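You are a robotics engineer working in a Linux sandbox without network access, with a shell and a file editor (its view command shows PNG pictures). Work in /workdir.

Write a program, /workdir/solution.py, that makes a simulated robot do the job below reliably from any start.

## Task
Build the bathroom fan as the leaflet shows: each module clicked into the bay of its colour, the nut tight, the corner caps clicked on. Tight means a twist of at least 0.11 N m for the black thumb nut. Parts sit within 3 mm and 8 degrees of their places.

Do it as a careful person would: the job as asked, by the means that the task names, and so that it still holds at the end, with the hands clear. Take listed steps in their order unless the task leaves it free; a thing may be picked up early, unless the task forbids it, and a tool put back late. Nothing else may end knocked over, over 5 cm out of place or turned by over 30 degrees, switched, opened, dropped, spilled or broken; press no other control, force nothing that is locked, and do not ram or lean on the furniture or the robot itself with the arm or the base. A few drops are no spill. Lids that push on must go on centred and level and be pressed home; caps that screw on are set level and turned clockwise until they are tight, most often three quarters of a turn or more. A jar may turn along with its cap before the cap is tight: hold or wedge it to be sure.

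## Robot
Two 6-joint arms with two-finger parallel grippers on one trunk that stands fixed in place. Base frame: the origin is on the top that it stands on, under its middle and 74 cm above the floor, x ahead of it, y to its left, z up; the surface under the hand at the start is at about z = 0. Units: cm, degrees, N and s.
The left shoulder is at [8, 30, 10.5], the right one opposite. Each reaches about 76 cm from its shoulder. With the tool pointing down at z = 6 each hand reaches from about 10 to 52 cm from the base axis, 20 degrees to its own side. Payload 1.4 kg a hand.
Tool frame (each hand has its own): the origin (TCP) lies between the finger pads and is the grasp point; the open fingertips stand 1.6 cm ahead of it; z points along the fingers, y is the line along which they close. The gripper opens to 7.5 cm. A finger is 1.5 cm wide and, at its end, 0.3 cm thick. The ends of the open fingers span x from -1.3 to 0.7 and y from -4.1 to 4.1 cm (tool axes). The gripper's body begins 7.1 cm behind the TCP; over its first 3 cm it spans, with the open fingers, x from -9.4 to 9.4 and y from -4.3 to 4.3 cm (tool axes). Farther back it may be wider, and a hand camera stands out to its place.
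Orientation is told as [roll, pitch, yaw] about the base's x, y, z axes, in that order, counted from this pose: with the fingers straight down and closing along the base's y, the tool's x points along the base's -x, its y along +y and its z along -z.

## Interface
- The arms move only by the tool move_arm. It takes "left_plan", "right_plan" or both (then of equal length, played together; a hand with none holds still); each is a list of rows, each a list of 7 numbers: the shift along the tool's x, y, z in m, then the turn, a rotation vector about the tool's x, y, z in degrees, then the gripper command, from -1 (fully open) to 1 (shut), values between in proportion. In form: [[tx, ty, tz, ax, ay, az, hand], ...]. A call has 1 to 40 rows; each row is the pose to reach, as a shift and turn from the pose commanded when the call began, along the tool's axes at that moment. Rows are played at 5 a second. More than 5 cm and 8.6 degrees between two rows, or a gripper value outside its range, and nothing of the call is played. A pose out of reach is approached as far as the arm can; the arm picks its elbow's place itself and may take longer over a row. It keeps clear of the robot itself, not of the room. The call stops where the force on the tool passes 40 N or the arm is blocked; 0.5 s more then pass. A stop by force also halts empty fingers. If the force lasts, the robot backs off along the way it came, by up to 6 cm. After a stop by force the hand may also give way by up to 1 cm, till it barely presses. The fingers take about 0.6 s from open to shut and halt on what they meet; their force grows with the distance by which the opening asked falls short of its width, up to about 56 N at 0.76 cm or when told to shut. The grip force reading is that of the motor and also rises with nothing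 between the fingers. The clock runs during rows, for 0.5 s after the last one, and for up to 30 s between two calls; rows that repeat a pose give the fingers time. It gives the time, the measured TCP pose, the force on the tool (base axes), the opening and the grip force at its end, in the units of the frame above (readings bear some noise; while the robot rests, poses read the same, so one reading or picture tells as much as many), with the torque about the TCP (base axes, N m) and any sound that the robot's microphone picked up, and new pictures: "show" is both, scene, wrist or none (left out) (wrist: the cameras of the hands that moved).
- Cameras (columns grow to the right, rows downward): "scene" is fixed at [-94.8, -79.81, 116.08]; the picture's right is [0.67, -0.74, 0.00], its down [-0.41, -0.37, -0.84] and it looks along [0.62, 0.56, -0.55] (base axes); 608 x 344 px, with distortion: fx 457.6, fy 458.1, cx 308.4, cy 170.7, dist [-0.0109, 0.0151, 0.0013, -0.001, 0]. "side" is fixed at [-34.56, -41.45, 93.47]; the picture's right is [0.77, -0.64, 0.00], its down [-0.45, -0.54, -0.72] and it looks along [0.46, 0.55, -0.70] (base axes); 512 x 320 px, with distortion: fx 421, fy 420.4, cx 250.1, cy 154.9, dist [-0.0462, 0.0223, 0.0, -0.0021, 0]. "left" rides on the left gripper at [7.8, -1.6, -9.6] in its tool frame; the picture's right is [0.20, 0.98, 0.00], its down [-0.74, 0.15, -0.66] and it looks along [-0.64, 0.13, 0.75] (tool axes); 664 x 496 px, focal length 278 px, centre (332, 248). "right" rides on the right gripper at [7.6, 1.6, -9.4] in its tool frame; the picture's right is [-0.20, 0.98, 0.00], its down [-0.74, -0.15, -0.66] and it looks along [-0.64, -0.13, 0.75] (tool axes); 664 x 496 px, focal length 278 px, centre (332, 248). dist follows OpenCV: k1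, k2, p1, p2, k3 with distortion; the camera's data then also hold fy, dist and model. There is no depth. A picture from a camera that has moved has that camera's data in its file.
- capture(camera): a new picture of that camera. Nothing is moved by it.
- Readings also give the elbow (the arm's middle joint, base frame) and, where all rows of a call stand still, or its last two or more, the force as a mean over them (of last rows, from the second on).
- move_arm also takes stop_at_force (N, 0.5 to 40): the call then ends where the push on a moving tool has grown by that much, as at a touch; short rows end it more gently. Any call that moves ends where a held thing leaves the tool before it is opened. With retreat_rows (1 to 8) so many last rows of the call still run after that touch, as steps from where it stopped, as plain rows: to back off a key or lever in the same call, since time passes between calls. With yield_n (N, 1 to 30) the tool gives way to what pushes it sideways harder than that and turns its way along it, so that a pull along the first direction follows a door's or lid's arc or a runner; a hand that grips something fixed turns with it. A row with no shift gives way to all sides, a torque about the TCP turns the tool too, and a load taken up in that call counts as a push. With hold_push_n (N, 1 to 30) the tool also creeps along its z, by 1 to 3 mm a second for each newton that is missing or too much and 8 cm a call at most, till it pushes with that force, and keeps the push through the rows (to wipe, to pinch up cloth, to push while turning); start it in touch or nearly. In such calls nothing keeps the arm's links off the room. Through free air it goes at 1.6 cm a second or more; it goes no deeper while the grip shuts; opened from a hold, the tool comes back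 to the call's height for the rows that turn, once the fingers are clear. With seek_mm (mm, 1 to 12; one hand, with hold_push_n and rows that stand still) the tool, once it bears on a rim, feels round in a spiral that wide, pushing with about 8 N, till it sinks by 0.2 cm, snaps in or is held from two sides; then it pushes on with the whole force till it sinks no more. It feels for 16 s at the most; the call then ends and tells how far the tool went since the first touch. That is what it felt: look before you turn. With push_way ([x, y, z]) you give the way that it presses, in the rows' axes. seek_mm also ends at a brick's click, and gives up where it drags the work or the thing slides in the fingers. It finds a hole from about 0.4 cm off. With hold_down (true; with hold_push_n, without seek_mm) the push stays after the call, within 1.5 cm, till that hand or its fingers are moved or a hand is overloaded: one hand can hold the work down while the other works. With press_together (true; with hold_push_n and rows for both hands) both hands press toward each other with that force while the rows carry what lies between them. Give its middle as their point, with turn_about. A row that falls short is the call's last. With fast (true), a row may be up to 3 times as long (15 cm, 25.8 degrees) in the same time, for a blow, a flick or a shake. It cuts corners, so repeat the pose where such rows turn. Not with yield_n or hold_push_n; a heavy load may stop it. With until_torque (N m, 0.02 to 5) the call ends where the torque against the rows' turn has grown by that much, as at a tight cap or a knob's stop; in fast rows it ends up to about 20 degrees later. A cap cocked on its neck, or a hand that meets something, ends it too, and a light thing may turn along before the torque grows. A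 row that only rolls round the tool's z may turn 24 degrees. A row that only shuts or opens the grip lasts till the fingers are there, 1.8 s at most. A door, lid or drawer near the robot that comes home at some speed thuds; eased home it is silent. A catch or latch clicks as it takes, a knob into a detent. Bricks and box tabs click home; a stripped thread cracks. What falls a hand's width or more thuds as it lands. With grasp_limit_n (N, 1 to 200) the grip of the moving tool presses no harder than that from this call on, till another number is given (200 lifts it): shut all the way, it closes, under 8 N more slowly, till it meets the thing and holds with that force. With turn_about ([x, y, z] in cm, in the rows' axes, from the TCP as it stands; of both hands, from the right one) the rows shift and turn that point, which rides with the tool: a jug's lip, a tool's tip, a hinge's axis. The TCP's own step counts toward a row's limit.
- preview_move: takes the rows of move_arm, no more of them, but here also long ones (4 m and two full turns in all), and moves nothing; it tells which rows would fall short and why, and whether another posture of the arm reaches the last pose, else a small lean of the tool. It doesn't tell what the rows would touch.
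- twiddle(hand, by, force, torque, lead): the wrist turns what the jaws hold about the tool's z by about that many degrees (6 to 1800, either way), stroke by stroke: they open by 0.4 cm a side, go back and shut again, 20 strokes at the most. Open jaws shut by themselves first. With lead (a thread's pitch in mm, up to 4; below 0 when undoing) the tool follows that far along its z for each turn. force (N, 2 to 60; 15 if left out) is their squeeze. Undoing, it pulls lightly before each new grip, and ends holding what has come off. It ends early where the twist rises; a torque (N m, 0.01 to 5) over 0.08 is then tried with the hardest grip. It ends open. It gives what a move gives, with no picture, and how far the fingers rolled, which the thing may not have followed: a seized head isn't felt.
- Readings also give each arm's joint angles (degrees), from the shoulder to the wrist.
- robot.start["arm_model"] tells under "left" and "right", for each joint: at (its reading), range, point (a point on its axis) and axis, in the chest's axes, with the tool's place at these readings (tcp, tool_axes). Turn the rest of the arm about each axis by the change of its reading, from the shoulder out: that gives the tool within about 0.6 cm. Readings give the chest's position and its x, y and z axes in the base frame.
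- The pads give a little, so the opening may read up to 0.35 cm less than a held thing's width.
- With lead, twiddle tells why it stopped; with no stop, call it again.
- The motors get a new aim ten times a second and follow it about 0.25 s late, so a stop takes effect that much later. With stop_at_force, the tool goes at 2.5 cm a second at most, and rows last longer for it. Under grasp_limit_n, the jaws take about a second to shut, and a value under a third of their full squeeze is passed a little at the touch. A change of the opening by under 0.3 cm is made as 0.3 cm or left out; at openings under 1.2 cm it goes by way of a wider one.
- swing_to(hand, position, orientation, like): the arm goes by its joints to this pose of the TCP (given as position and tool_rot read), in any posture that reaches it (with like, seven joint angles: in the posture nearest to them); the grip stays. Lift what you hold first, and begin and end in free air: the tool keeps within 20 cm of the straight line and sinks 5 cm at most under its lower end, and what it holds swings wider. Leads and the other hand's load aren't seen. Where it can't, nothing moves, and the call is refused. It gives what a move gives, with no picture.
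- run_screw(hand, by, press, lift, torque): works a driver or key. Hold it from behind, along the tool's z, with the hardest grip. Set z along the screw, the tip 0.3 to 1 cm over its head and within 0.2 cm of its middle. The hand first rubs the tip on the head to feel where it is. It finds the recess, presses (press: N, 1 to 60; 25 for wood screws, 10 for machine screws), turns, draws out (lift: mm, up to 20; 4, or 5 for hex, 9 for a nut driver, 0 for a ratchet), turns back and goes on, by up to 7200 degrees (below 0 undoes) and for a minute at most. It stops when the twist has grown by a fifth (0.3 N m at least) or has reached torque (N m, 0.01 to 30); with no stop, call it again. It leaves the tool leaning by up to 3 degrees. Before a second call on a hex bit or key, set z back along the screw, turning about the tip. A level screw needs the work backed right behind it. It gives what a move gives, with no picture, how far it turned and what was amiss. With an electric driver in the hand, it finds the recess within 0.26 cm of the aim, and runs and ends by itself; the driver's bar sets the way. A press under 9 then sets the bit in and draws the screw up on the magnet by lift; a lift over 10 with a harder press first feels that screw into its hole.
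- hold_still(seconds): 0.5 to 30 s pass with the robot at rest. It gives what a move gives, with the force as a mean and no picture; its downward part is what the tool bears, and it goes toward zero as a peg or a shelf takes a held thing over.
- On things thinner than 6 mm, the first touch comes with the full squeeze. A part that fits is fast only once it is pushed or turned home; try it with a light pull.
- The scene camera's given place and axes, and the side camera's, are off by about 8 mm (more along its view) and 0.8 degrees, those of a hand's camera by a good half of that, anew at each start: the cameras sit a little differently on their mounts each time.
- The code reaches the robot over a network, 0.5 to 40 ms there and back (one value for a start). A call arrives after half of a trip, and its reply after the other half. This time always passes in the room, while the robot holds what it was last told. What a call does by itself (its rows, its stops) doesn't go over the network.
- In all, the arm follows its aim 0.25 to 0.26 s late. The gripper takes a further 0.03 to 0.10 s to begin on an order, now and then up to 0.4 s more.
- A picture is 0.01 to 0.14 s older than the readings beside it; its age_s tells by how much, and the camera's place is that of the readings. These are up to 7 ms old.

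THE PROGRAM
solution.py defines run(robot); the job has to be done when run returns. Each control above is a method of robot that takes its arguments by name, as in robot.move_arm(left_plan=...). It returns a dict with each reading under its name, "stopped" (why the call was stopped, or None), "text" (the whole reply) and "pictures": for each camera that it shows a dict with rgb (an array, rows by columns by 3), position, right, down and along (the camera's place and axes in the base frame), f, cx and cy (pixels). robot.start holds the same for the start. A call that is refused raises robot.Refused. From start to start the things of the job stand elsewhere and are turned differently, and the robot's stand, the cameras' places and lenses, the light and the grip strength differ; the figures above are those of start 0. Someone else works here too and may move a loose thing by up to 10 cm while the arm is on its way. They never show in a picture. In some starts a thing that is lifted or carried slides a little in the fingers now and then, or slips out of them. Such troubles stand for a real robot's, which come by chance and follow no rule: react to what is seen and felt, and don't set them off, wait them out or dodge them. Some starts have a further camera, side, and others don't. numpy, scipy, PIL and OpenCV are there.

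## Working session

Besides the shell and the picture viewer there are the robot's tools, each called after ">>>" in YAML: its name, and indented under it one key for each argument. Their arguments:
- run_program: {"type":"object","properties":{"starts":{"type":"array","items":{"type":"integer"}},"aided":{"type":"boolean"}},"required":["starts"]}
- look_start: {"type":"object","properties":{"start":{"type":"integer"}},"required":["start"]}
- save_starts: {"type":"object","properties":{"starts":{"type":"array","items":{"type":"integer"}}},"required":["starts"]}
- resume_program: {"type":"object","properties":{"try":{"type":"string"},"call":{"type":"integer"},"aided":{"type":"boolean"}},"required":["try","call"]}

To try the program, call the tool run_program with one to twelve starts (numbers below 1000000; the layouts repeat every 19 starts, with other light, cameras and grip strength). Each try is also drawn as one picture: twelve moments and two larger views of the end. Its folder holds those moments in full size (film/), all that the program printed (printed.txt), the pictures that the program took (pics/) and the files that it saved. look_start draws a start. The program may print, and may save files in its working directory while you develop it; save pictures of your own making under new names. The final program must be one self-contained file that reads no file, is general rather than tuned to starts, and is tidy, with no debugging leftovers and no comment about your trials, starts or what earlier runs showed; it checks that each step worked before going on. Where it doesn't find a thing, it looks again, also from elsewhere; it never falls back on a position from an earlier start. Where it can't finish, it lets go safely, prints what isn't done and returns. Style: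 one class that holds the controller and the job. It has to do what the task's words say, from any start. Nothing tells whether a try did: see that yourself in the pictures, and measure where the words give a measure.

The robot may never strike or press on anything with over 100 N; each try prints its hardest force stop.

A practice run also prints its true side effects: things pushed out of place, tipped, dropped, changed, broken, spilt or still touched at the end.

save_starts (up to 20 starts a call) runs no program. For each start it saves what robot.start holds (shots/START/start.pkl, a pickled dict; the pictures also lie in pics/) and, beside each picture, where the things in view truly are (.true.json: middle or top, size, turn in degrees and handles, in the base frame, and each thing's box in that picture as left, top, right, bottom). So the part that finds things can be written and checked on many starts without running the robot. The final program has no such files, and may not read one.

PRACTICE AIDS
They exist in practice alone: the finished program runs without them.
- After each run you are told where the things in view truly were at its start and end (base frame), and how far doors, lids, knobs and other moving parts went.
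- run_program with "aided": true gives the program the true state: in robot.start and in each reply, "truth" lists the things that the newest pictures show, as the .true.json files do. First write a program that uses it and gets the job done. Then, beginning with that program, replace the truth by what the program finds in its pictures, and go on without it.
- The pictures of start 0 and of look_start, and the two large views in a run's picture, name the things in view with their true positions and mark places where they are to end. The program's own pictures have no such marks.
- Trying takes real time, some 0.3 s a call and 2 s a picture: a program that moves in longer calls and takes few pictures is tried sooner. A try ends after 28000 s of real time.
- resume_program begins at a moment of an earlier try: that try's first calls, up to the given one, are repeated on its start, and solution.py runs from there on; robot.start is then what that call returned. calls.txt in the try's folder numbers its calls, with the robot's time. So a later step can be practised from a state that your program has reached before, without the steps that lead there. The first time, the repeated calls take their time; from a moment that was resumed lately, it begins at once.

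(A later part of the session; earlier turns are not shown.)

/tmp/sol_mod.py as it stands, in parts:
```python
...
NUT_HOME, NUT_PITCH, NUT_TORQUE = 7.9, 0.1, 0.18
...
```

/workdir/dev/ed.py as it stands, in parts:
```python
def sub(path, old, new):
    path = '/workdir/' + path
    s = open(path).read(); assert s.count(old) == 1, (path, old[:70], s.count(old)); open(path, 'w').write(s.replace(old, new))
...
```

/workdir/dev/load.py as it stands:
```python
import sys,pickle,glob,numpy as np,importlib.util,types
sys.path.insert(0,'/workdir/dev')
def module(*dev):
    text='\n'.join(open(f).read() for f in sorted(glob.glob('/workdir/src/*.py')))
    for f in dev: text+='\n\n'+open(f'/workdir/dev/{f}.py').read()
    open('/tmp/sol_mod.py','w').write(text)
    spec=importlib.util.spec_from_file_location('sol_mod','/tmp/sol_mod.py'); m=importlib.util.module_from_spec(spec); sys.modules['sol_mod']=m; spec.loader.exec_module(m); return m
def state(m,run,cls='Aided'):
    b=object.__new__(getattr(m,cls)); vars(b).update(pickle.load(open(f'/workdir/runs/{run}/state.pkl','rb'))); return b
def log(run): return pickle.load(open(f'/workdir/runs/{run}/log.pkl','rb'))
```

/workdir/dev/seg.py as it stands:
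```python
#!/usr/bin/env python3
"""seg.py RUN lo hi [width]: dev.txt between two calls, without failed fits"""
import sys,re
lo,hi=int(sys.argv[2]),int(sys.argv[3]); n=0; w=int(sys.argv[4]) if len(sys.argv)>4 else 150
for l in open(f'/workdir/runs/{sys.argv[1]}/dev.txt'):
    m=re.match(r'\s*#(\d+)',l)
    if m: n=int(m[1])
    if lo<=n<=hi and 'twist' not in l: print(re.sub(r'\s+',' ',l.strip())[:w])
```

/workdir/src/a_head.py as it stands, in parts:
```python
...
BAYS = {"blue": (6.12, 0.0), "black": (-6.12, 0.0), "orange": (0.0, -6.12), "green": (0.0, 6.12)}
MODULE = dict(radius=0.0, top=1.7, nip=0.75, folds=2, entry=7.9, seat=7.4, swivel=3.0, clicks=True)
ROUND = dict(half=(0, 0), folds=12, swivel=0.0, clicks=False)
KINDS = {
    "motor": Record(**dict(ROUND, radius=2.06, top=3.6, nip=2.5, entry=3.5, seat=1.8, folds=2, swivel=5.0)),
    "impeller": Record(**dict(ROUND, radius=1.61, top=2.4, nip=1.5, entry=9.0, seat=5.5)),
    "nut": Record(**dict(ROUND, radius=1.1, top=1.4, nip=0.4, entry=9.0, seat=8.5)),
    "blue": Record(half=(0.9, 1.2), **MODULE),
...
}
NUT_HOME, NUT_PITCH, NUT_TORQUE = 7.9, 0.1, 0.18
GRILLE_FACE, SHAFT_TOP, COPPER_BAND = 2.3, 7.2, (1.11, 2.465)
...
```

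```bash
cd /workdir; cat dev/ed.py dev/dsl.py dev/go.sh dev/build.py; ls viz/ds | wc -l; du -sh viz/ds; ls viz/ds | head -50; cat src/c_see.py | sed -n 1,400p
```

```text
def sub(path, old, new):
    path = '/workdir/' + path
    s = open(path).read(); assert s.count(old) == 1, (path, old[:70], s.count(old)); open(path, 'w').write(s.replace(old, new))
def between(path, start, end, new):
    path = '/workdir/' + path
    s = open(path).read(); assert s.count(start) == 1, (path, start, s.count(start)); a = s.index(start)
    b = s.index(end, a + 1) if end else len(s)
    open(path, 'w').write(s[:a] + new + s[b:])
H, I, B, C, D, E, F = ('src/%s.py' % n for n in 'a_head a_init b_arm c_see d_chart e_find f_job'.split())
from load import *
m=module(); globals().update({k:v for k,v in vars(m).items() if not k.startswith('__')})
from mont import mont
np.set_printoptions(precision=2,suppress=True,linewidth=200)
def each(pattern='*'):
    for f in sorted(glob.glob(f'/workdir/viz/ds/{pattern}.pkl')):
        b=object.__new__(FanBuilder); vars(b).update(pickle.load(open(f,'rb')))
        for p in b.parts: p.pose,p.fitted=None,False
        b.name=f.split('/')[-1][:-4]
        for v in b.kept:
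            v=Record(**vars(v)); v.rgb=cv2.imdecode(v.png,1).astype(np.float32); v.image=b.vivid(v.rgb); b.placed(v); b.find_table(v)
            yield b,v
def visible(b,v,kind,pose):
    if pose[2,3]>0.5 or kind=='housing': return False
    pts=carried(pose,np.array([[0,0,KINDS[kind].top*.7]])); px=b.pixels(v,pts)
    if not b.in_frame(v,px,12).all() or b.sample(np.float32(v.clear),px)[0]<0.9: return False
    line=pts+(v.camera[:3,3]-pts)*np.linspace(0.02,1,60)[:,None]
    return b.block_distance(b.obstacles(),line).min()>0.3
#!/bin/bash
cd /workdir; python3 dev/build.py spy aid main "$@"
#!/usr/bin/env python3
"""build.py [dev file ...]: joins src/*.py (and the dev files) into solution.py"""
import sys,glob
parts=[open(f).read().rstrip('\n')+'\n' for f in sorted(glob.glob('/workdir/src/*.py'))]
text='\n'.join(parts)
for f in sys.argv[1:]: text+='\n\n'+open(f'/workdir/dev/{f}.py').read()
open('/workdir/solution.py','w').write(text)
compile(text,'solution.py','exec')
print(len(text.splitlines()),'lines')
33
465M	viz/ds
032_start1.pkl
032_start2.pkl
032_start3.pkl
032_start4.pkl
032_start5.pkl
032_start9.pkl
033_start10.pkl
033_start11.pkl
033_start15.pkl
033_start17.pkl
033_start6.pkl
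033_start7.pkl
033_start8.pkl
034_start12.pkl
034_start13.pkl
034_start14.pkl
034_start16.pkl
034_start18.pkl
034_start21.pkl
034_start34.pkl
034_start36.pkl
035_start101.pkl
035_start102.pkl
035_start103.pkl
035_start104.pkl
035_start105.pkl
035_start106.pkl
035_start107.pkl
035_start108.pkl
035_start109.pkl
035_start110.pkl
035_start111.pkl
035_start113.pkl
    # ------------------------------------------------------------------ fitting shapes to pictures

    def view_of(self, arm, reply):
        """A hand camera's picture with the readings that go with it."""
        picture = reply["pictures"][arm.name]
        rgb = np.asarray(picture["rgb"], np.float32)
        return self.placed(Record(arm=arm, posture=arm.posture, width=arm.width, load=arm.load, f=picture["f"],
                                  centre=np.array([picture["cx"], picture["cy"]]) - 0.5, rgb=rgb, image=self.vivid(rgb)))

    @staticmethod
    def vivid(rgb):
        """The picture with its shadows lifted and its colours made stronger, so that faint edges show."""
        lifted = 255 * (rgb / 255) ** 0.7
        return 2 * lifted - lifted.mean(2, keepdims=True)

    def placed(self, view):
        view.tool = self.tool(view.arm, view.posture)
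        view.camera = view.tool @ self.true_mount(view.arm)
        return view

    def fixed_view(self, picture):
        """A picture of a fixed camera, freed of its distortion."""
        centre = np.array([picture["cx"], picture["cy"]]) - 0.5
        lens = np.array([[picture["f"], 0, centre[0]], [0, picture.get("fy", picture["f"]), centre[1]], [0, 0, 1]])
        rgb = cv2.undistort(np.asarray(picture["rgb"], np.float32), lens, np.array(picture.get("dist", [0.0] * 5)))
        return Record(arm=None, camera=self.stated_camera(picture), f=picture["f"], centre=centre, rgb=rgb)

    @staticmethod
    def pixels(view, points):
        inside = (points - view.camera[:3, 3]) @ view.camera[:3, :3]
        return view.f * inside[..., :2] / np.maximum(inside[..., 2:], 0.01) + view.centre

    @staticmethod
    def sample(image, pixels):
        flat = pixels.reshape(-1, 2).astype(np.float32)
        rows = np.resize(flat, (-(-len(flat) // 1000), 1000, 2))
        values = cv2.remap(image, rows, None, cv2.INTER_LINEAR, borderMode=cv2.BORDER_REPLICATE)
        return values.reshape((-1,) + image.shape[2:])[:len(flat)].reshape(pixels.shape[:-1] + image.shape[2:])

    @staticmethod
    def in_frame(view, pixels, margin=3):
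        return ((pixels > margin) & (pixels < np.array(view.rgb.shape[1::-1]) - 1 - margin)).all(-1)

    @staticmethod
    def drum_edges(eye, radius, top, rims, sign=0):
        """The edges of an upright cylinder; its far rim, near rim and foot, if given, have radii of their own."""
        facing, across = np.arctan2(eye[1], eye[0]), np.arccos(min(radius / np.hypot(*eye[:2]), 0.9))
        edges = [arc([0, 0, top], rims[0], 24, sign, facing + np.pi, np.pi - across),
                 arc([0, 0, top], rims[1], 12, 0, facing, across)]
        edges += [arc([0, 0, 0], foot, 14, sign, facing, 0.9 * across) for foot in rims[2:]]
        for side in (1, -1) if across > 0.7 else ():
            x, y = radius * np.cos(facing + side * across), radius * np.sin(facing + side * across)
            edges.append(line([x, y, top - 1.3], [x, y, top], 4, side * sign))
        return edges

    @staticmethod
    def box_edges(eye, centre, half, top, sign=0, chamfer=0.0):
        """The outline of a box."""
        edges = []
        upper, lower = list(sides(centre, half, top)), list(sides(centre, half - chamfer, 0))
        facing = [(eye - start) @ outward > 0 for start, _, outward in upper]
        for k in range(4):
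            start, end, _ = lower[k] if facing[k] else upper[k]
            edges.append(line(start, end, int(4 * np.linalg.norm(end - start)) + 2, sign))
            if facing[k] != facing[k - 1]:
                edges.append(line(lower[k][0], upper[k][0], 4, sign if facing[k - 1] else -sign, 0.25))
        return edges

    @staticmethod
    def past_drum(eye, points, radius, top):
        """Which points beside an upright cylinder the eye sees past it."""
        way = points + (eye - points) * np.linspace(0, 1, 12)[:, None, None] * (top - points[:, 2:]) / (eye[2] - points[:, 2:])
        return (np.hypot(way[..., 0], way[..., 1]) > radius).all(0)

    def motor_edges(self, eye):
        facing, across = np.arctan2(eye[1], eye[0]), np.arccos(min(2.06 / np.hypot(*eye[:2]), 0.9))
        edges = self.drum_edges(eye, 2.08, 3.55, (1.99, 2.02, 2.06))
        edges += [arc([0, 0, z], 2.07, 16, 0, facing, 0.85 * across) for z in COPPER_BAND]
        for side in (1, -1):
            lug = np.vstack(self.box_edges(eye, np.array([side * LUG.middle, 0]), LUG.half, LUG.top, 1))
            edges.append(lug[self.past_drum(eye, lug[:, :3], 2.0, 3.6)])
        return edges

    def housing_edges(self, eye):
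        edges = [line(start, end, 26, -1, 0.2) for start, end, _ in sides(0, 8, PLATE)]
        fitted = [part.kind for part in self.parts if part.fitted]
        for name, centre in BAYS.items():
            half = np.array(KINDS[name].half)
            for (start, end, outward), (outer_start, outer_end, _) in zip(sides(centre, half + 0.035, BAY_WALL),
                                                                          sides(centre, half + 0.224, BAY_WALL)):
                towards = (eye - start) @ outward
                if towards < -0.5:
                    edges.append(line(outer_start, outer_end, 5, -1))
                if name not in fitted and towards > 0.5:
                    edges.append(line(start, end, 8, 1, 0.2))
                elif name not in fitted:
                    edges.append(line(start - [0, 0, 0.47], end - [0, 0, 0.47], 4, 1, 0.35))
        facing = np.arctan2(eye[1], eye[0])
        edges.append(arc([0, 0, PLATE], 4.6, 30, 1, facing, 1.4))
        if "motor" not in fitted:
            deep = np.vstack([arc([0, 0, 1.13], 4.6, 24, 1, facing + np.pi, 1.2)]
                             + [arc([0, 0, CUP_RIM], radius, 16, sign, middle, 1.25)
                                for radius, sign in ((2.44, -1), (2.11, 1)) for middle in (np.pi / 2, -np.pi / 2)])
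            at_rim = eye + (deep[:, :3] - eye) * (eye[2] - PLATE) / (eye[2] - deep[:, 2:3])
            edges.append(deep[np.hypot(at_rim[:, 0], at_rim[:, 1]) < 4.45])
        return edges

    @staticmethod
    def grille_edges(eye):
        edges = [line(start, end, 20, -1, 0.1) for start, end, outward in sides(0, 8, GRILLE_FACE)
                 if (eye - start) @ outward < 0]
        edges += [line(start, end, 10, 0, 0.1) for start, end, outward in sides(0, 8, GRILLE_FACE)
                  if (eye - start) @ outward >= 0]
        for half, sign in ((5.15, 1), (4.65, -1), (4.2, 1), (3.75, -1), (3.3, 1), (2.85, -1)):
            for start, end, outward in sides(0, half, GRILLE_FACE):
                if sign * (eye - start) @ outward > 0:
                    middle = (start + end) / 2
                    edges += [line(start, middle, 5, sign, 0.2), line(middle, end, 5, sign, 0.2)]
        return edges

    def edges(self, kind, eye):
        """Samples on the edges that a thing shows to an eye placed so in the thing's own frame."""
        if kind == "housing":
            return np.vstack(self.housing_edges(eye))
        if kind == "grille":
            return np.vstack(self.grille_edges(eye))
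        if kind == "motor":
            return np.vstack(self.motor_edges(eye))
        if kind == "impeller":
            near = np.arctan2(eye[1], eye[0])
            return np.vstack(self.drum_edges(eye, 1.62, 2.4, (1.6, 1.6))
                             + [arc([0, 0, 2.4], 0.465, 7, 1, near, 1.4), arc([0, 0, 2.4], 0.37, 7, 1, near + np.pi, 1.4)])
        if kind == "nut":
            return np.vstack(self.drum_edges(eye, 1.1, 1.4, (1.07, 1.065, 1.01), 1))
        if kind == "cap":
            return np.vstack(self.drum_edges(eye, 0.775, 1.4, (0.758, 0.773, 0.73)))
        return np.vstack(self.box_edges(eye, 0, np.array(KINDS[kind].half) - 0.025, KINDS[kind].top, int(kind == "black"), 0.03))

    def turned_to_lugs(self, view, pose):
        """The motor's pose, turned so that its lugs lie where the view is darkest."""
        yaws = np.arange(0, 360, 2.0)
        face = np.stack(grid([2.2, 2.4], [-0.1, 0.1], [0.3, 0.7, 1.1]), 1)
        points = carried(turn("z", yaws), face).reshape(-1, 3)
        seen = self.past_drum(np.linalg.solve(pose, view.camera[:, 3])[:3], points, 2.1, 3.6)
        points = carried(pose, points)
        seen &= self.unhidden(view.camera[:3, 3], points, [hull_planes(carried(view.tool, corners))
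                                                           for corners in self.hand_solids(view.width)])
        shade = np.log(self.sample(view.rgb, self.pixels(view, points)).max(1) + 8)
        darkness = np.where(seen, np.median(shade[seen]) - shade - 0.3, 0).reshape(2, len(yaws) // 2, -1).sum((0, 2))
        return pose @ turn("z", yaws[np.argmax(darkness)])

    @staticmethod
    def hand_solids(width):
        """The hand as convex bodies in the tool's frame."""
        (tip, knee, shoulder), back = FINGER_FRONT, FINGER_BACK
        pieces = [[tip, knee, back[0], back[1], back[0] + [0, 0.2, 0], back[1] + [0, 0.5, 0]],
                  [knee, shoulder, back[1], back[3], back[1] + [0, 0.5, 0], back[3] + [0, 2.2, 0],
                   [0.7, 2.5, -7.0], [-5.5, 2.5, -7.0]]]
        solids = [np.stack(grid([-7.8, 0.9], [-4.9, 4.9], [-11.0, -6.1]), 1)]
        for piece, side in itertools.product(pieces, (1, -1)):
            corners = np.vstack([piece, np.multiply(piece, [1, 0, 1])])
            solids.append((corners + [0, width / 2, 0]) * [1, side, 1])
        return solids

    def screens(self, view, subject):
        """The planes of the convex bodies that may hide a thing in a view."""
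        solids = [carried(view.tool, corners) for corners in self.hand_solids(view.width)]
        for thing in self.parts + [self.housing]:
            held = view.load is not None and view.load.part is thing
            pose = view.tool @ view.load.pose if held else thing.pose
            if pose is None or thing is subject or (view.load is not None and view.load.part is subject):
                continue
            if thing is self.housing and subject.fitted:
                continue
            if thing.fitted or held or thing is self.housing or thing.kind in ("motor", "grille"):
                solids += [carried(pose, block_corners(block)) for block in BLOCKS[thing.kind]]
        return [hull_planes(corners) for corners in solids]

    @staticmethod
    def unhidden(eye, points, screens, margin=0.06):
        """Which points the eye sees past all the bodies."""
        seen, rays = np.ones(len(points), bool), points - eye
        for planes in screens:
            rate = rays @ planes[:, :3].T
            when = (margin - planes[:, :3] @ eye - planes[:, 3]) / np.where(np.abs(rate) < 1e-9, 1e-9, rate)
            enters = np.where(rate < 0, when, -np.inf).max(1)
            leaves = np.where(rate >= 0, when, np.inf).min(1)
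            seen &= ~((enters < leaves) & (enters < 1) & (leaves > 0))
        return seen

    def visible_edges(self, view, thing, pose, screens):
        """The edge samples that the view shows, and their share of all."""
        edges = self.edges(thing.kind, np.linalg.solve(pose, view.camera[:, 3])[:3])
        if view.load is not None and view.load.part is thing:
            edges = np.vstack([edges, view.load.lettering])
        points = carried(pose, edges[:, :3])
        seen = self.in_frame(view, self.pixels(view, points)) & self.unhidden(view.camera[:3, 3], points, screens)
        return edges[seen], seen.mean()

    def projected(self, view, edges, pose):
        """The samples' places in the picture and their normals there."""
        pixels = self.pixels(view, carried(pose, edges[:, :3]))
        along = self.pixels(view, carried(pose, edges[:, :3] + 0.01 * edges[:, 3:6])) - pixels
        along /= np.linalg.norm(along, axis=-1, keepdims=True) + 1e-12
        return pixels, along[..., ::-1] * [-1, 1]

    @staticmethod
    def pixel_slopes(view, edges, pose, normals):
        """How far each sample moves along its normal for a twist of the pose."""
        points = carried(pose, edges[:, :3])
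        inside = (points - view.camera[:3, 3]) @ view.camera[:3, :3]
        slope = np.c_[normals, -(normals * inside[:, :2]).sum(1) / inside[:, 2]] * view.f / inside[:, 2:]
        slope = slope @ view.camera[:3, :3].T
        return np.c_[slope, np.radians(np.cross(points - pose[:3, 3], slope))]

    @staticmethod
    def edge_maps(image, slack):
        """The strength of edges within so many pixels: rising in 16 directions, then either way in 8."""
        smooth = cv2.GaussianBlur(image, (0, 0), 0.9)
        dx, dy = (cv2.Sobel(smooth, -1, k, 1 - k, ksize=1) for k in (1, 0))
        slopes = [dx * float(np.cos(angle)) + dy * float(np.sin(angle)) for angle in np.arange(8) * np.pi / 8]
        sizes = np.sqrt([cv2.transform(slope * slope, np.ones((1, 3))) for slope in slopes])
        strength = np.maximum(sizes - np.roll(sizes, 4, 0), 0)
        strength /= strength + 20
        rising = np.array([cv2.transform(slope, np.ones((1, 3))) >= 0 for slope in slopes])
        disc = cv2.getStructuringElement(cv2.MORPH_ELLIPSE, (2 * slack + 1,) * 2)
        return np.array([cv2.blur(cv2.dilate(layer, disc), (slack | 1, slack | 1))
                         for layer in (*(strength * rising), *(strength * ~rising), *strength)])

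    def best_match(self, view, edges, poses, slack):
        """The one of many poses at which the edges lie best on the picture's."""
        pixels, normals = self.projected(view, edges, poses)
        pixels = np.clip(pixels.round().astype(int), 0, np.array(view.rgb.shape[1::-1]) - 1)
        low, high = np.maximum(pixels.min((0, 1)) - 4, 0), pixels.max((0, 1)) + 5
        maps = self.edge_maps(view.image[low[1]:high[1], low[0]:high[0]], slack)
        way = np.round(np.arctan2(normals[..., 1], normals[..., 0]) * 8 / np.pi).astype(int) + 8 * (edges[:, 6] < 0)
        layer = np.where(edges[:, 6] == 0, 16 + way % 8, way % 16)
        return poses[np.argmax(maps[layer, pixels[..., 1] - low[1], pixels[..., 0] - low[0]].mean(1))]

    def search(self, view, edges, pose, doubt):
        """Looks for the edges, from coarse to fine, in all directions in which the pose is in doubt."""
        edges = edges[::1 + len(edges) // 120]
        slopes, root = self.pixel_slopes(view, edges, pose, self.projected(view, edges, pose)[1]), np.linalg.cholesky(doubt)
        _, sizes, axes = np.linalg.svd(slopes @ root / len(edges) ** 0.5, full_matrices=False)
        reach = 2.8 * sizes
        while reach.max() > 1.6:
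            step = next(step for step in 1.2 ** np.arange(1, 40) if np.prod(2 * (reach / step).round() + 1) < 6000)
            counts = (reach / step).round()
            offsets = np.stack(grid(*[np.arange(-count, count + 1) for count in counts]), 1) * step / (sizes + 1e-9)
            twists = offsets[np.linalg.norm(offsets, axis=1) < 4.2] @ axes @ root.T
            poses = shift(*(pose[:3, 3] + twists[:, :3]).T)
            poses[:, :3, :3] = Rotation.from_rotvec(twists[:, 3:], degrees=True).as_matrix() @ pose[:3, :3]
            pose, reach = self.best_match(view, edges, poses, int(0.75 * step)), np.minimum(reach, 1.1 * step)
        return pose

    def edge_offsets(self, view, pixels, normals, signs, reach):
        """How far along its normal each sample finds an edge, and that edge's contrast."""
        steps = np.arange(-reach - 1.25, reach + 1.3, 0.5)
        spots = pixels[:, None] + normals[:, None] * steps[:, None]
        along = (normals[:, ::-1] * [1, -1])[:, None]
        profile = sum(self.sample(view.image, spots + k * along) for k in (-1, -0.33, 0.33, 1)) / 4
        change, steps = profile[:, 3:] - profile[:, :-3], (steps[3:] + steps[:-3]) / 2
        contrast = np.linalg.norm(change, axis=2) * (change.sum(2) * signs[:, None] >= 0)
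        before, here, after = contrast[:, :-2], contrast[:, 1:-1], contrast[:, 2:]
        peaks = here * (here >= before) * (here > after)
        pick = np.arange(len(pixels)), np.argmax(peaks * np.exp(-0.5 * (steps[1:-1] / reach) ** 2), 1)
        bend = np.minimum(before[pick] - 2 * here[pick] + after[pick], -1e-6)
        return steps[1:-1][pick[1]] + 0.25 * np.clip((before[pick] - after[pick]) / bend, -2, 2), peaks[pick]

    def refine(self, view, edges, pose, expected, doubt, reaches, swell=0.025):
        """Fits a pose to the picture's edges.

        "doubt" is the covariance of its twist from the expected one; the outline may look larger or smaller by "swell".
        """
        prior, radial = block_diag(np.linalg.inv(doubt), 1), edges[:, :3] - edges[:, :3].mean(0)
        radial *= swell / np.linalg.norm(radial, axis=1).mean()
        for reach in reaches:
            pixels, normals = self.projected(view, edges, pose)
            offsets, contrast = self.edge_offsets(view, pixels, normals, edges[:, 6], reach)
            jacobian, step = self.pixel_slopes(view, edges, pose, normals), np.zeros(7)
            jacobian = np.c_[jacobian, (jacobian[:, :3] @ pose[:3, :3] * radial).sum(1)]
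            for scale in (reach, reach / 2, reach / 3):
                weight = np.clip((contrast - 5) / 25, 0, 1) / (1 + ((offsets - jacobian @ step) / scale) ** 2) ** 2
                known = 4 * (jacobian.T * weight) @ jacobian + prior
                step = np.linalg.solve(known, 4 * jacobian.T @ (weight * offsets) + prior[:, :6] @ twist_between(pose, expected))
            pose = twisted(pose, step[:6])
        agree = (np.abs(offsets - jacobian @ step) < 0.8) & (contrast > 9)
        return Record(pose=pose, information=np.linalg.inv(np.linalg.inv(known)[:6, :6]) - prior[:6, :6],
                      quality=agree.mean(), count=agree.sum(), view=view)

    def match(self, view, thing, expected, doubt):
        """The best fit of a thing's shape near its expected pose; None if too little of it is in view."""
        screens, pose = self.screens(view, thing), expected
        for reaches in (None, (3, 2), (1.5, 1.5)):
            edges, share = self.visible_edges(view, thing, pose, screens)
            if len(edges) < 14:
                return None
            if reaches is None:
                pose = self.search(view, edges, pose, doubt)
            else:
                fit = self.refine(view, edges, pose, expected, doubt, reaches)
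                pose, fit.share = fit.pose, share
        return fit

    # ------------------------------------------------------------------ calibration

    def sensitivity(self, view, point):
        """How a point seen in a view moves with the unknowns of its arm, and its doubt from the joints' play."""
        joints = self.jacobian(view.arm, view.posture, point)
        slide, axes = np.eye(6, 3), view.tool[:3, :3]
        full = np.zeros((6, len(self.estimate)))
        full[:, view.arm.unknowns] = np.hstack([
            slide, hinge_twists(np.eye(3)[:2], view.arm.base[:3, 3], point), joints,
            joints[:, 1:4] * self.levers(view.posture), slide @ axes, hinge_twists(axes.T, view.camera[:3, 3], point)])
        return full, (joints * JOINT_PLAY ** 2) @ joints.T + np.diag([0.02] * 3 + [0.05] * 3) ** 2

    def doubt_about(self, view, thing, pose):
        """The covariance of the twist by which a view shows a standing thing off its true pose."""
        slope, play = self.sensitivity(view, pose[:3, 3])
        if thing is self.housing:
            slope[[0, 1, 5], [0, 1, 2]] = -1
        return slope @ self.covariance @ slope.T + play

    def calibrate(self, fit=None, thing=None):
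        """Adds a sighting, and fits the housing's place and the arms' errors to all sightings."""
        if fit is not None:
            noise = np.linalg.inv(fit.information + np.diag([1e-2] * 3 + [1e-3] * 3))
            self.sightings.append(Record(view=Record(arm=fit.view.arm, posture=fit.view.posture), thing=thing,
                                         relative=np.linalg.solve(fit.view.camera, fit.pose), noise=noise))
        prior = np.diag(np.r_[[1e-3] * 3, ARM_DOUBT ** -2, ARM_DOUBT ** -2])
        for _ in range(3 if len(self.sightings) < 8 else 1):
            information, pull = prior.copy(), -prior @ np.r_[0, 0, 0, self.estimate[3:]]
            for arm in self.arms:
                mount = slice(arm.unknowns.stop - 6, arm.unknowns.stop)
                for found, weight in arm.fingers:
                    information[mount, mount] += weight / len(arm.fingers) ** 0.5
                    pull[mount] += weight @ (found - self.estimate[mount]) / len(arm.fingers) ** 0.5
                at_home = self.placed(Record(arm=arm, posture=arm.home))
                slope = self.sensitivity(at_home, at_home.tool[:3, 3])[0][:3]
                slope[:, mount] = 0
                information += slope.T @ slope / HOME_DOUBT ** 2
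                pull += slope.T @ (self.chain(arm.base, arm.home)[-1] - at_home.tool)[:3, 3] / HOME_DOUBT ** 2
            for sighting in self.sightings:
                pose = self.placed(sighting.view).camera @ sighting.relative
                slope, play = self.sensitivity(sighting.view, pose[:3, 3])
                if sighting.thing is self.housing:
                    slope[[0, 1, 5], [0, 1, 2]] = -1
                    error, rows = twist_between(pose, self.housing.pose), list(range(6))
                else:
                    error = twist_between(pose, shift(z=-pose[2, 3]) @ upright(pose))
                    rows = [2, 3, 4] if sighting.thing.kind == "grille" else [2]
                weight = np.linalg.inv((sighting.noise + play)[np.ix_(rows, rows)])
                if sighting is not self.sightings[-1]:
                    weight /= 1 + error[rows] @ weight @ error[rows] / (4 * len(rows))
                information += slope[rows].T @ weight @ slope[rows]
                pull += slope[rows].T @ weight @ error[rows]
            self.covariance = np.linalg.inv(information)
            self.estimate = self.estimate + self.covariance @ pull
            if self.housing.pose is not None:
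                self.housing.pose = shift(*self.estimate[:2]) @ turn("z", self.estimate[2])
        for part in self.parts:
            if part.fitted:
                part.pose = self.housing.pose @ part.seat

    def measure_fingers(self, view):
        """Finds how the camera sits on the hand from the outline of the wide open fingers."""
        if len(view.arm.fingers) > 2:
            return
        edges = []
        for side in (1, -1):
            front, back = ((points + [0, FULL_OPENING / 2, 0]) * [1, side, 1] for points in (FINGER_FRONT, FINGER_BACK))
            edges += [line(front[0], front[1], 14, -side, 0.1), line(front[1], front[2], 14, -side, 0.1),
                      line(back[0], front[0] - [0, 0.25 * side, 0], 4, -side, 0.25), line(back[1], back[0], 8, -side)]
        edges = np.vstack(edges)
        arm = view.arm
        in_tool = Record(**{**vars(view), "camera": arm.mount})
        at_camera, doubt = shift(*arm.mount[:3, 3]), np.diag(ARM_DOUBT[14:] ** 2)
        edges[:, :3] -= arm.mount[:3, 3]
        fit = self.refine(in_tool, edges, self.search(in_tool, edges, at_camera, 2 * doubt), at_camera, doubt, (3, 2, 1.5), 0)
        if fit.quality > 0.6:
            weight = np.linalg.inv(np.linalg.inv(fit.information + 1e-3 * np.eye(6)) + np.diag([.03] * 3 + [.3] * 3) ** 2)
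            arm.fingers.append((-twist_between(at_camera, fit.pose), weight))
            self.calibrate()
            self.placed(view)

    def sight_housing(self, view):
        """Looks for the housing in a view, learns from it, and tells whether it is seen."""
        if any(sighting.thing is self.housing for sighting in self.sightings):
            guesses = [(self.housing.pose, 2 * self.doubt_about(view, self.housing, self.housing.pose))]
        else:
            guesses = [(pose, np.diag([0.8, 0.8, 1.5, 2.5, 2.5, 3.0]) ** 2) for score, pose in self.spot_bays(view) if score > 1.3]
        for pose, doubt in guesses:
            fit = self.match(view, self.housing, pose, doubt)
            if fit and fit.quality > 0.65 and fit.count > (60 if self.sightings else 130):
                if not self.sightings:
                    self.housing.pose = shift(*fit.pose[:2, 3]) @ turn("z", heading(fit.pose))
                    self.estimate[:3] = *fit.pose[:2, 3], heading(fit.pose)
                self.calibrate(fit, self.housing)
                return True
        return False
```

```bash
cd /workdir/dev; cp -r ../src /tmp/src_035; python3 /tmp/e4.py 2>&1 || (cp /tmp/e4.py ./_e4.py && python3 _e4.py; rm _e4.py); python3 - <<'EOF'
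from ed import *
sub(H,'''MODULE = dict(radius=0.0, top=1.7, nip=0.75, folds=2, entry=7.9, seat=7.4, swivel=3.0, clicks=True)
ROUND = dict(half=(0, 0), folds=12, swivel=0.0, clicks=False)
KINDS = {
    "motor": Record(**dict(ROUND, radius=2.06, top=3.6, nip=2.5, entry=3.5, seat=1.8, folds=2, swivel=5.0)),
    "impeller": Record(**dict(ROUND, radius=1.61, top=2.4, nip=1.5, entry=9.0, seat=5.5)),
    "nut": Record(**dict(ROUND, radius=1.1, top=1.4, nip=0.4, entry=9.0, seat=8.5)),''','''MODULE = dict(radius=0.0, top=1.7, nip=0.75, folds=2, entry=7.9, seat=7.4, swivel=3.0, nudge=(0.25, 0.25, 0), clicks=True)
ROUND = dict(half=(0, 0), folds=12, swivel=0.0, nudge=(0.3, 0.3, 0), clicks=False)
KINDS = {
    "motor": Record(**dict(ROUND, radius=2.06, top=3.6, nip=2.5, entry=3.5, seat=1.8, folds=2, swivel=5.0, nudge=(0, 0, 12))),
    "impeller": Record(**dict(ROUND, radius=1.61, top=2.4, nip=1.5, entry=9.0, seat=5.5)),
    "nut": Record(**dict(ROUND, radius=1.1, top=1.4, nip=0.4, entry=9.0, seat=8.5)),''')
sub(H,'''NUT_HOME, NUT_PITCH''','''# Where a part is tried, one after the other, in units of its "nudge" along x and y and about z.
NUDGES = np.array([[0, 0, 0], [1, 0, 1], [-1, 0, -1], [0, 1, 2], [0, -1, -2]])
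NUT_HOME, NUT_PITCH''')
EOF
grep -n "inside\|take_back" ../src/f_job.py; python3 seg.py 2>&1 | head -5; cat sum.py | head -60; cat job.py | head -120
```

```text
Traceback (most recent call last):
  File "/tmp/e4.py", line 1, in <module>
    from ed import *
ModuleNotFoundError: No module named 'ed'
357:    def take_back(self, arm, load, grasp):
374:            if self.work_in(arm, target, shape.swivel) < shape.inside or self.clicked:
389:            self.take_back(arm, load, grasp)
Traceback (most recent call last):
  File "/workdir/dev/seg.py", line 4, in <module>
    lo,hi=int(sys.argv[2]),int(sys.argv[3]); n=0; w=int(sys.argv[4]) if len(sys.argv)>4 else 150
              ~~~~~~~~^^^
IndexError: list index out of range
#!/usr/bin/env python3
"""sum.py RUN: one line a part"""
import sys,glob,re
for d in sorted(glob.glob(f'/workdir/runs/{sys.argv[1]}*')):
    L=open(d+'/dev.txt').read().splitlines()
    out=[]; cur='survey:%d'%sum(' survey ' in l for l in L)
    for l in L:
        m=re.match(r'#(\d+) ===== pick (\w+) (\w)\w+ cost (\S+) tilt (\S+)',l)
        if m: out.append(cur); cur=f'#{m[1]} {m[2][:3]}/{m[3]}{float(m[4]):.0f}t{m[5]}'+('DRAG' if 'DRAG' in l else 'ASIDE' if 'ASIDE' in l else '')+':'
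        elif 'noway' in l: cur+='x'
        elif 'bear' in l:
            m=re.search(r"F(\d+) c(\S+)",l)
            if m: cur+='o' if float(m[2])>0 else 'P' if int(m[1])>=8 else '.'
        elif 'SLIDE' in l: cur+='~'
        elif 'heard' in l or 'Setback' in l or 'STUCK' in l or 'DONE' in l or 'REFUSED' in l or 'Error' in l or 'move_arm:' in l:
            l=re.sub(r'\s+',' ',l.strip())
            cur+='!' if l.endswith('heard: snap') else ' ['+l.replace('move_arm: ','')[:int(sys.argv[2]) if len(sys.argv)>2 else 70]+'] '
    out.append(cur)
    print(d.split('/')[-1],' | '.join(out))
def main(b, spy):
    b.build()
    print('DONE t=%.0f' % spy.clock if all(p.fitted for p in b.parts) else 'STUCK')
```

```bash
cd /workdir; sed -i 's/< shape.inside or self.clicked/< 0.55 * rim or self.clicked/' src/f_job.py; python3 dev/sum.py 035 40; cat dev/spy.py | head -150
```

```text
035_start101 survey:31 | #44 mot/l2t10: [Setback: the motor part isn't where it w]  | #54 mot/l2t10: [Setback: the motor part isn't where it w]  [#58 left hand out of reach, approached a]  | #71 mot/l2t10: [Setback: the motor part has moved]  | #74 mot/l3t15:..P | #95 imp/l0t0:....P | #118 nut/l0t0:..oo.oo.oo [Setback: the nut part doesn't go in] . | #160 nut/l0t0:..oo.oo.oo [Setback: the nut part doesn't go in] . | #205 nut/l0t0:..oo.oo.oo [Setback: the nut part doesn't go in] . | #249 nut/l0t0:..ooP | #578 blu/l1t5:..o.PP!P | #602 bla/l0t0:..o.P!P | #626 ora/l3t5:...PP!P | #650 gre/l1t0:..o.PP!P | #675 gri/l0t0:.oo.P | #696 cap/l3t0:.oo.!. | #720 cap/l4t5:...!P | #741 cap/l3t0:.o.!P | #760 cap/l3t0:.oo.!P [DONE t=1663] 
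035_start102 survey:15 | #35 mot/l3t10:.o.P | #57 imp/l0t0:....P | #79 nut/l0t0:..oo.oo.oo [Setback: the nut part doesn't go in] . | #120 nut/l0t0:..oP | #448 blu/l1t0:..o.PP!P | #472 bla/l0t0:..o.P!P | #496 ora/l6t0:..oo.o.P!P | #526 gre/l2t0:...PP!P | #551 gri/l0t0:..P | #571 cap/l4t0:.o..!P | #593 cap/l3t0:...!P | #615 cap/l3t0:..!P | #634 cap/l4t0:...!P [DONE t=1309] 
035_start103 survey:21 | #54 mot/l4t10:..P | #75 imp/l0t0:.o...P | #98 nut/l3t0:..P | #424 blu/l2t10:...PP!P | #447 bla/l1t5:..o.P!P | #470 ora/l6t0:...P!P | #493 gre/l8t5:..ooPP!P | #518 gri/l0t0:..P | #536 cap/l4t0:.o..!P | #557 cap/l4t10:..!P | #576 cap/l4t5:..!P | #596 cap/l5t10:.oo.oo.oo [Setback: the cap part doesn't go in] . | #637 cap/l3t0:.o.!P [DONE t=1313] 
035_start104 survey:70 | #145 mot/r2t10:..P | #165 imp/r6t30:....P | #235 nut/r2t21DRAG: | #252 nut/r4t0:..P | #580 blu/r2t0:...PP!P | #603 bla/r3t15:..oP!P | #625 ora/r1t0:...PP!P | #648 gre/r2t5:...P!P | #672 gri/r0t0:.o.P | #691 cap/r3t0:.o.!P | #714 cap/r3t5:.o.!P | #733 cap/r4t5:..!P | #753 cap/r3t0: [Setback: the cap part isn't where it was]  | #761 cap/r3t0:...!P [DONE t=1642] 
035_start105 survey:22 | #52 mot/l3t10:..P | #72 imp/l0t0:....P | #93 nut/l0t0: [Setback: the fingers didn't get hold of ]  | #105 nut/l0t0:..P | #433 blu/l0t0:..ooPP!P | #458 bla/l0t0:..o.P!P | #481 ora/l1t0:..ooP!P | #504 gre/l4t0: [#515 heard: thud | stopped in row 7 (lef]  [Setback: the arm was stopped on its way]  | #520 gre/l2t5:..o.PP!P | #546 gri/l0t0:..P | #565 cap/l5t5:.o.!P | #585 cap/l6t20:..!P | #605 cap/l3t0:.o.!P | #626 cap/l3t0: [Setback: the cap part has moved]  | #629 cap/l3t0:.o.!P [DONE t=1223] 
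035_start106 survey:22 [#1 swing_to: heard: thud]  | #46 mot/l4t10:.o.P | #65 imp/l3t5:...P | #86 nut/l1t5:..P | #429 blu/r2t5:..PP!P | #453 bla/r5t25:..!o. | #475 ora/r7t30:..oo.PP!P [#504 right hand out of reach, approached]  | #506 gre/l4t20:..oo.ooPPPP [#539 left hand out of reach, approached ] PPPPPPPPPPPP [STUCK] 
035_start107 survey:19 | #39 mot/l4t10:.oo.oo.oo [Setback: the motor part doesn't go in] . | #85 mot/l2t10: [#94 stopped in row 4 (left hand): the he]  [Setback: the motor part isn't held as it]  | #99 mot/l2t10:.o.P | #121 imp/l0t0:.o...P | #143 nut/l3t0:..ooP | #472 blu/l0t0:..oo.PP!P | #496 bla/l4t0:...P!P | #520 ora/l1t0:...P!P | #544 gre/l1t0: [Setback: the green part isn't where it w]  | #552 gre/l2t0:...PP!P | #577 gri/l0t0:.o.P | #596 cap/l4t0:.o.!P | #615 cap/l3t0:...!P | #635 cap/l3t0:..!P | #653 cap/l3t0:..!P [DONE t=1355] 
035_start108 survey:65 | #164 mot/l3t10:.o.P | #186 imp/l0t0:....P | #211 nut/l7t15: [Setback: the nut part has moved]  | #215 nut/l0t0:..oo.P | #547 blu/l0t0:..o.PP!P | #571 bla/l1t0:..o.P!P | #595 ora/l5t5: [Setback: the orange part has moved]  | #598 ora/l3t0:...P!P | #620 gre/l1t0:..P!P | #642 gri/l1t0:.oo.P | #664 cap/l12t30:.oo.oo.!P | #693 cap/l6t25: [Setback: the cap part isn't where it was]  | #705 cap/l6t15:..!P | #724 cap/l8t10: [Setback: the cap part isn't where it was]  | #734 cap/l3t5:..!P | #752 cap/l3t0:...!P [DONE t=1652] 
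035_start109 survey:18 | #51 mot/l2t10:.o.P | #73 imp/l0t0:....P | #96 nut/l1t0:..P | #423 blu/l0t0:..o.PP!P | #447 bla/l0t0:...P!P | #469 ora/l2t5:...PP!P | #492 gre/l7t0:...PP!P | #515 gri/l0t0:.o.P | #535 cap/l6t0:.o..!P | #557 cap/l5t10:.o.!P | #577 cap/l3t0:..!P | #596 cap/l3t0:...!P [DONE t=1192] 
035_start110 survey:20 | #53 mot/l2t10:~.o.P | #75 imp/l0t0:....P | #96 nut/l0t0:..P | #423 blu/l1t0:..o.PP!P | #446 bla/l11t15:..oPP!P | #469 ora/l8t25:..oo.oP!P | #502 gre/l1t0:...PP!P | #526 gri/l0t0:.o.P | #549 cap/l14t35DRAG: | #567 cap/l8t5:...!P | #589 cap/l3t0:.o..!P | #610 cap/l5t10:..!P | #628 cap/l3t0: [Setback: the cap part isn't where it was]  | #637 cap/l4t5:..!P [DONE t=1321] 
035_start111 survey:17 | #46 mot/l5t10:.o.P | #67 imp/l0t0:....P | #87 nut/l0t0:..P | #413 blu/l1t0:..o.P!P | #438 bla/l1t0:...P!P | #464 ora/l1t0:..ooP!P | #491 gre/l7t10:...PPPPP!P | #525 gri/l1t5:..P | #547 cap/l5t5:.o.!P | #571 cap/l3t5:.o.!P | #591 cap/l3t5:..!P | #612 cap/l8t15:..P!P [DONE t=1236] 
035_start113 survey:77 [#158 the right forearm leant on somethin]  | #204 mot/l5t10:.o.P | #224 imp/l0t0:....P | #244 nut/l4t0:..P | #575 blu/l1t0:..o.PP!P | #601 bla/l2t0:..o.P!P | #627 ora/l1t0:...P!P | #653 gre/l1t0:..PPPP! | #677 gri/l0t0:.o.P | #699 cap/l3t0:...!P | #719 cap/l3t5:.o.!P | #738 cap/l4t5:.o.!P | #760 cap/l4t5:.o.!P [DONE t=1702] 
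import pickle, time, traceback
np.set_printoptions(precision=2, suppress=True, linewidth=220)
NAMES = {'fan motor': 'motor', 'grey impeller': 'impeller', 'fan grille': 'grille', 'green timer module': 'green',
         'orange terminal block': 'orange', 'black capacitor': 'black', 'blue damp sensor': 'blue',
         'black thumb nut': 'nut', 'grey corner cap': 'cap', 'fan housing': 'housing'}


class Spy:
    def __init__(self, robot):
        self.robot, self.start, self.Refused, self.n = robot, robot.start, robot.Refused, 0
        self.log = [('start', {}, self.strip(robot.start))]
        self.truth, self.clock = robot.start.get('truth'), 0
        self.housing0 = (self.true('housing') or [None])[0]

    @staticmethod
    def strip(reply):
        out = dict(reply)
        out['pictures'] = {k: {a: b for a, b in p.items() if a != 'rgb'} for k, p in (reply.get('pictures') or {}).items()}
        return out

    def __getattr__(self, name):
        def call(**kw):
            self.n += 1
            try:
                reply = getattr(self.robot, name)(**kw)
            except self.Refused as e:
                self.log.append((name, kw, str(e)))
                print('  #%d REFUSED %s %s' % (self.n, name, str(e)[:200]))
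                raise
            self.log.append((name, kw, self.strip(reply)))
            self.clock = reply.get('clock', self.clock)
            if reply.get('truth'):
                self.truth = reply['truth']
                self.housing0 = self.housing0 or (self.true('housing') or [None])[0]
            extra = [l for l in reply['text'].splitlines() if not l.startswith(('clock', 'left_', 'right_', 'chest', 'picture', 'head pan', 'left joints allow', 'right joints allow'))]
            if name not in ('capture', 'preview_move') and any(l.strip() for l in extra) and self.chatty(extra):
                print('  #%d %s: %s' % (self.n, name, ' | '.join(extra)[:400]))
            return reply
        return call

    def chatty(self, extra):
        return True

    def save(self):
        pickle.dump(self.log, open('log.pkl', 'wb'))

    def true(self, kind):
        return [t for t in self.truth or [] if NAMES.get(t['name']) == kind]
```

```bash
cd /workdir; python3 dev/seg.py 035_start106 518 552 210 | head -70; python3 dev/seg.py 035_start111 503 524 210 | head -40
```

```text
#518 green q0.97 n78 off 0.00 0.00 0.00 -0.0 0.1 0.1
#518 green q1.00 n79 off 0.07 0.02 -0.05 0.2 0.2 0.3
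#520 bear green h0.15 F2 c0.0 -> Fz 3 at [ 0.08 -0.19 0.54] None
#521 rim correction [-0.08 0.02 0.13]
#522 green q0.97 n77 off 0.00 0.00 0.01 -0.0 0.1 0.0
#522 green q0.99 n78 off -0.00 0.01 0.01 0.3 0.2 0.2
#522 housing q0.88 n98 off -0.07 -0.11 0.12 -0.5 -0.3 0.1
#523 green q0.99 n78 off -0.00 0.00 -0.00 0.0 0.1 0.0
#523 green q1.00 n79 off -0.03 0.01 0.01 0.5 0.4 0.3
#523 housing q0.84 n75 off -0.06 -0.11 0.11 -0.3 -0.5 0.1
#524 bear green h0.15 F2 c0.0 -> Fz 4 at [ 0.1 -0.04 0.33] None
#525 bear green h0.30 F3 c0.2 -> Fz 5 at [ 0.13 -0.18 0.34] None
#526 bear green h0.30 F3 c0.5 -> Fz 5 at [ 0.02 -0.3 0.32] None
#527 green q0.96 n76 off 0.00 0.00 0.01 0.0 0.1 -0.0
#527 green q0.97 n77 off -0.02 0.01 0.01 0.4 0.6 0.2
#527 housing q0.87 n92 off -0.06 -0.13 0.12 -0.5 -0.4 0.1
#528 green q0.99 n78 off -0.00 0.00 -0.00 0.0 0.1 0.0
#528 green q0.99 n78 off -0.03 0.01 0.01 0.5 0.5 0.3
#528 housing q0.84 n75 off -0.06 -0.15 0.12 -0.4 -0.4 0.1
#529 green q0.95 n75 off -0.00 0.00 -0.00 -0.0 0.1 0.0
#529 green q0.97 n77 off -0.05 0.01 0.02 0.5 0.4 0.3
#529 housing q0.84 n83 off -0.09 -0.16 0.13 -0.5 -0.4 0.1
#530 green q0.96 n76 off -0.00 0.00 0.00 0.0 0.1 -0.0
#530 green q0.97 n77 off -0.04 0.01 0.02 0.5 0.3 0.2
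#530 housing q0.84 n81 off -0.02 -0.10 0.16 -0.6 -0.5 0.2
#531 bear green h0.15 F2 c0.0 -> Fz 2 at [ 0.2 -0. 0.26] None
#532 bear green h0.30 F3 c0.2 -> Fz 4 at [ 0.15 -0.35 0.25] None
#533 bear green h0.30 F3 c0.5 -> Fz 6 at [ 0. -0.38 0.27] None
#534 bear (press) F9 c0.0 Fz 10 [-0.08 0.32 0.12 0.33 0.02 0.27]
#535 bear (press) F14 c0.0 Fz 15 [-0.11 0.31 0. 0.51 0.22 0.05]
#536 bear (press) F19 c0.0 Fz 18 [-0.13 0.4 -0.1 0.96 0.21 -0.06]
#537 bear (press) F24 c0.0 Fz 22 [-0.28 0.56 -0.33 1.62 0.6 0.03]
#539 move_arm: left hand out of reach, approached as far as the arm can: row 1 (row 1: the arm can't take that pose from this posture; short by 0.0 cm and 3.0 degrees)
#546 bear (press) F12 c0.0 Fz 10 [-0.25 -0.04 -0.1 -0.1 0.81 -0.21]
#547 bear (press) F19 c0.0 Fz 20 [-0.41 -0.08 -0.22 0.09 1.11 -0.42]
#548 bear (press) F26 c0.0 Fz 24 [-0.55 0.12 -0.67 0.64 1.91 -0.47]
#549 bear (press) F33 c0.0 Fz 29 [-0.69 0.06 -1.03 0.84 2.81 -0.36]
#503 green q0.94 n65 off 0.01 0.00 0.00 -0.0 -0.0 -0.2
#503 green q0.94 n65 off 0.01 -0.00 -0.00 -0.0 -0.1 -0.3
#505 bear green h0.15 F2 c0.0 -> Fz 3 at [0.24 0.18 0.2 ] None
#506 rim correction [ 0.19 -0.04 -0.29]
#507 green q0.88 n61 off 0.01 0.02 -0.02 0.1 -0.0 -0.1
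#507 green q0.94 n66 off 0.05 -0.06 -0.11 0.3 -0.6 0.6
#507 housing q0.96 n68 off -0.07 0.08 -0.09 0.1 -0.2 0.5
#508 green q0.94 n66 off 0.00 0.00 -0.01 0.1 0.0 0.1
#508 green q0.91 n63 off -0.05 -0.06 -0.07 0.5 1.9 0.1
#508 housing q0.91 n63 off -0.10 0.03 -0.08 0.1 -0.0 0.3
#509 green q0.93 n65 off 0.00 0.00 -0.01 0.2 0.0 0.1
#509 green q0.97 n68 off 0.03 -0.03 -0.04 0.5 -0.6 0.7
#509 housing q0.95 n59 off -0.09 0.09 -0.08 0.1 -0.1 0.4
#510 bear green h0.15 F2 c0.0 -> Fz 5 at [-0. 0.03 0.18] None
#511 bear green h0.00 F3 c0.0 -> Fz 7 at [0.04 0.02 0.16] None
#512 bear (press) F9 c0.0 Fz 10 [-0.06 -0. 0.15 -0.14 -0.07 0.04]
#513 bear (press) F14 c0.0 Fz 16 [-0.08 -0. 0.11 -0.05 0.23 -0.01]
#514 bear (press) F19 c0.0 Fz 21 [-0.09 0.05 0.09 -0.05 0.23 0.09]
#515 bear (press) F24 c0.0 Fz 24 [-0.26 0.03 -0.29 0.22 0.92 -0.01]
#523 bear (press) F12 c0.0 Fz 14 [-0.08 0.08 0.01 0.29 0.21 -0.02]
#524 move_arm: heard: snap
#524 bear (press) F19 c0.0 Fz 19 [-0.1 0.05 -0.09 0.37 0.42 0.15]
```

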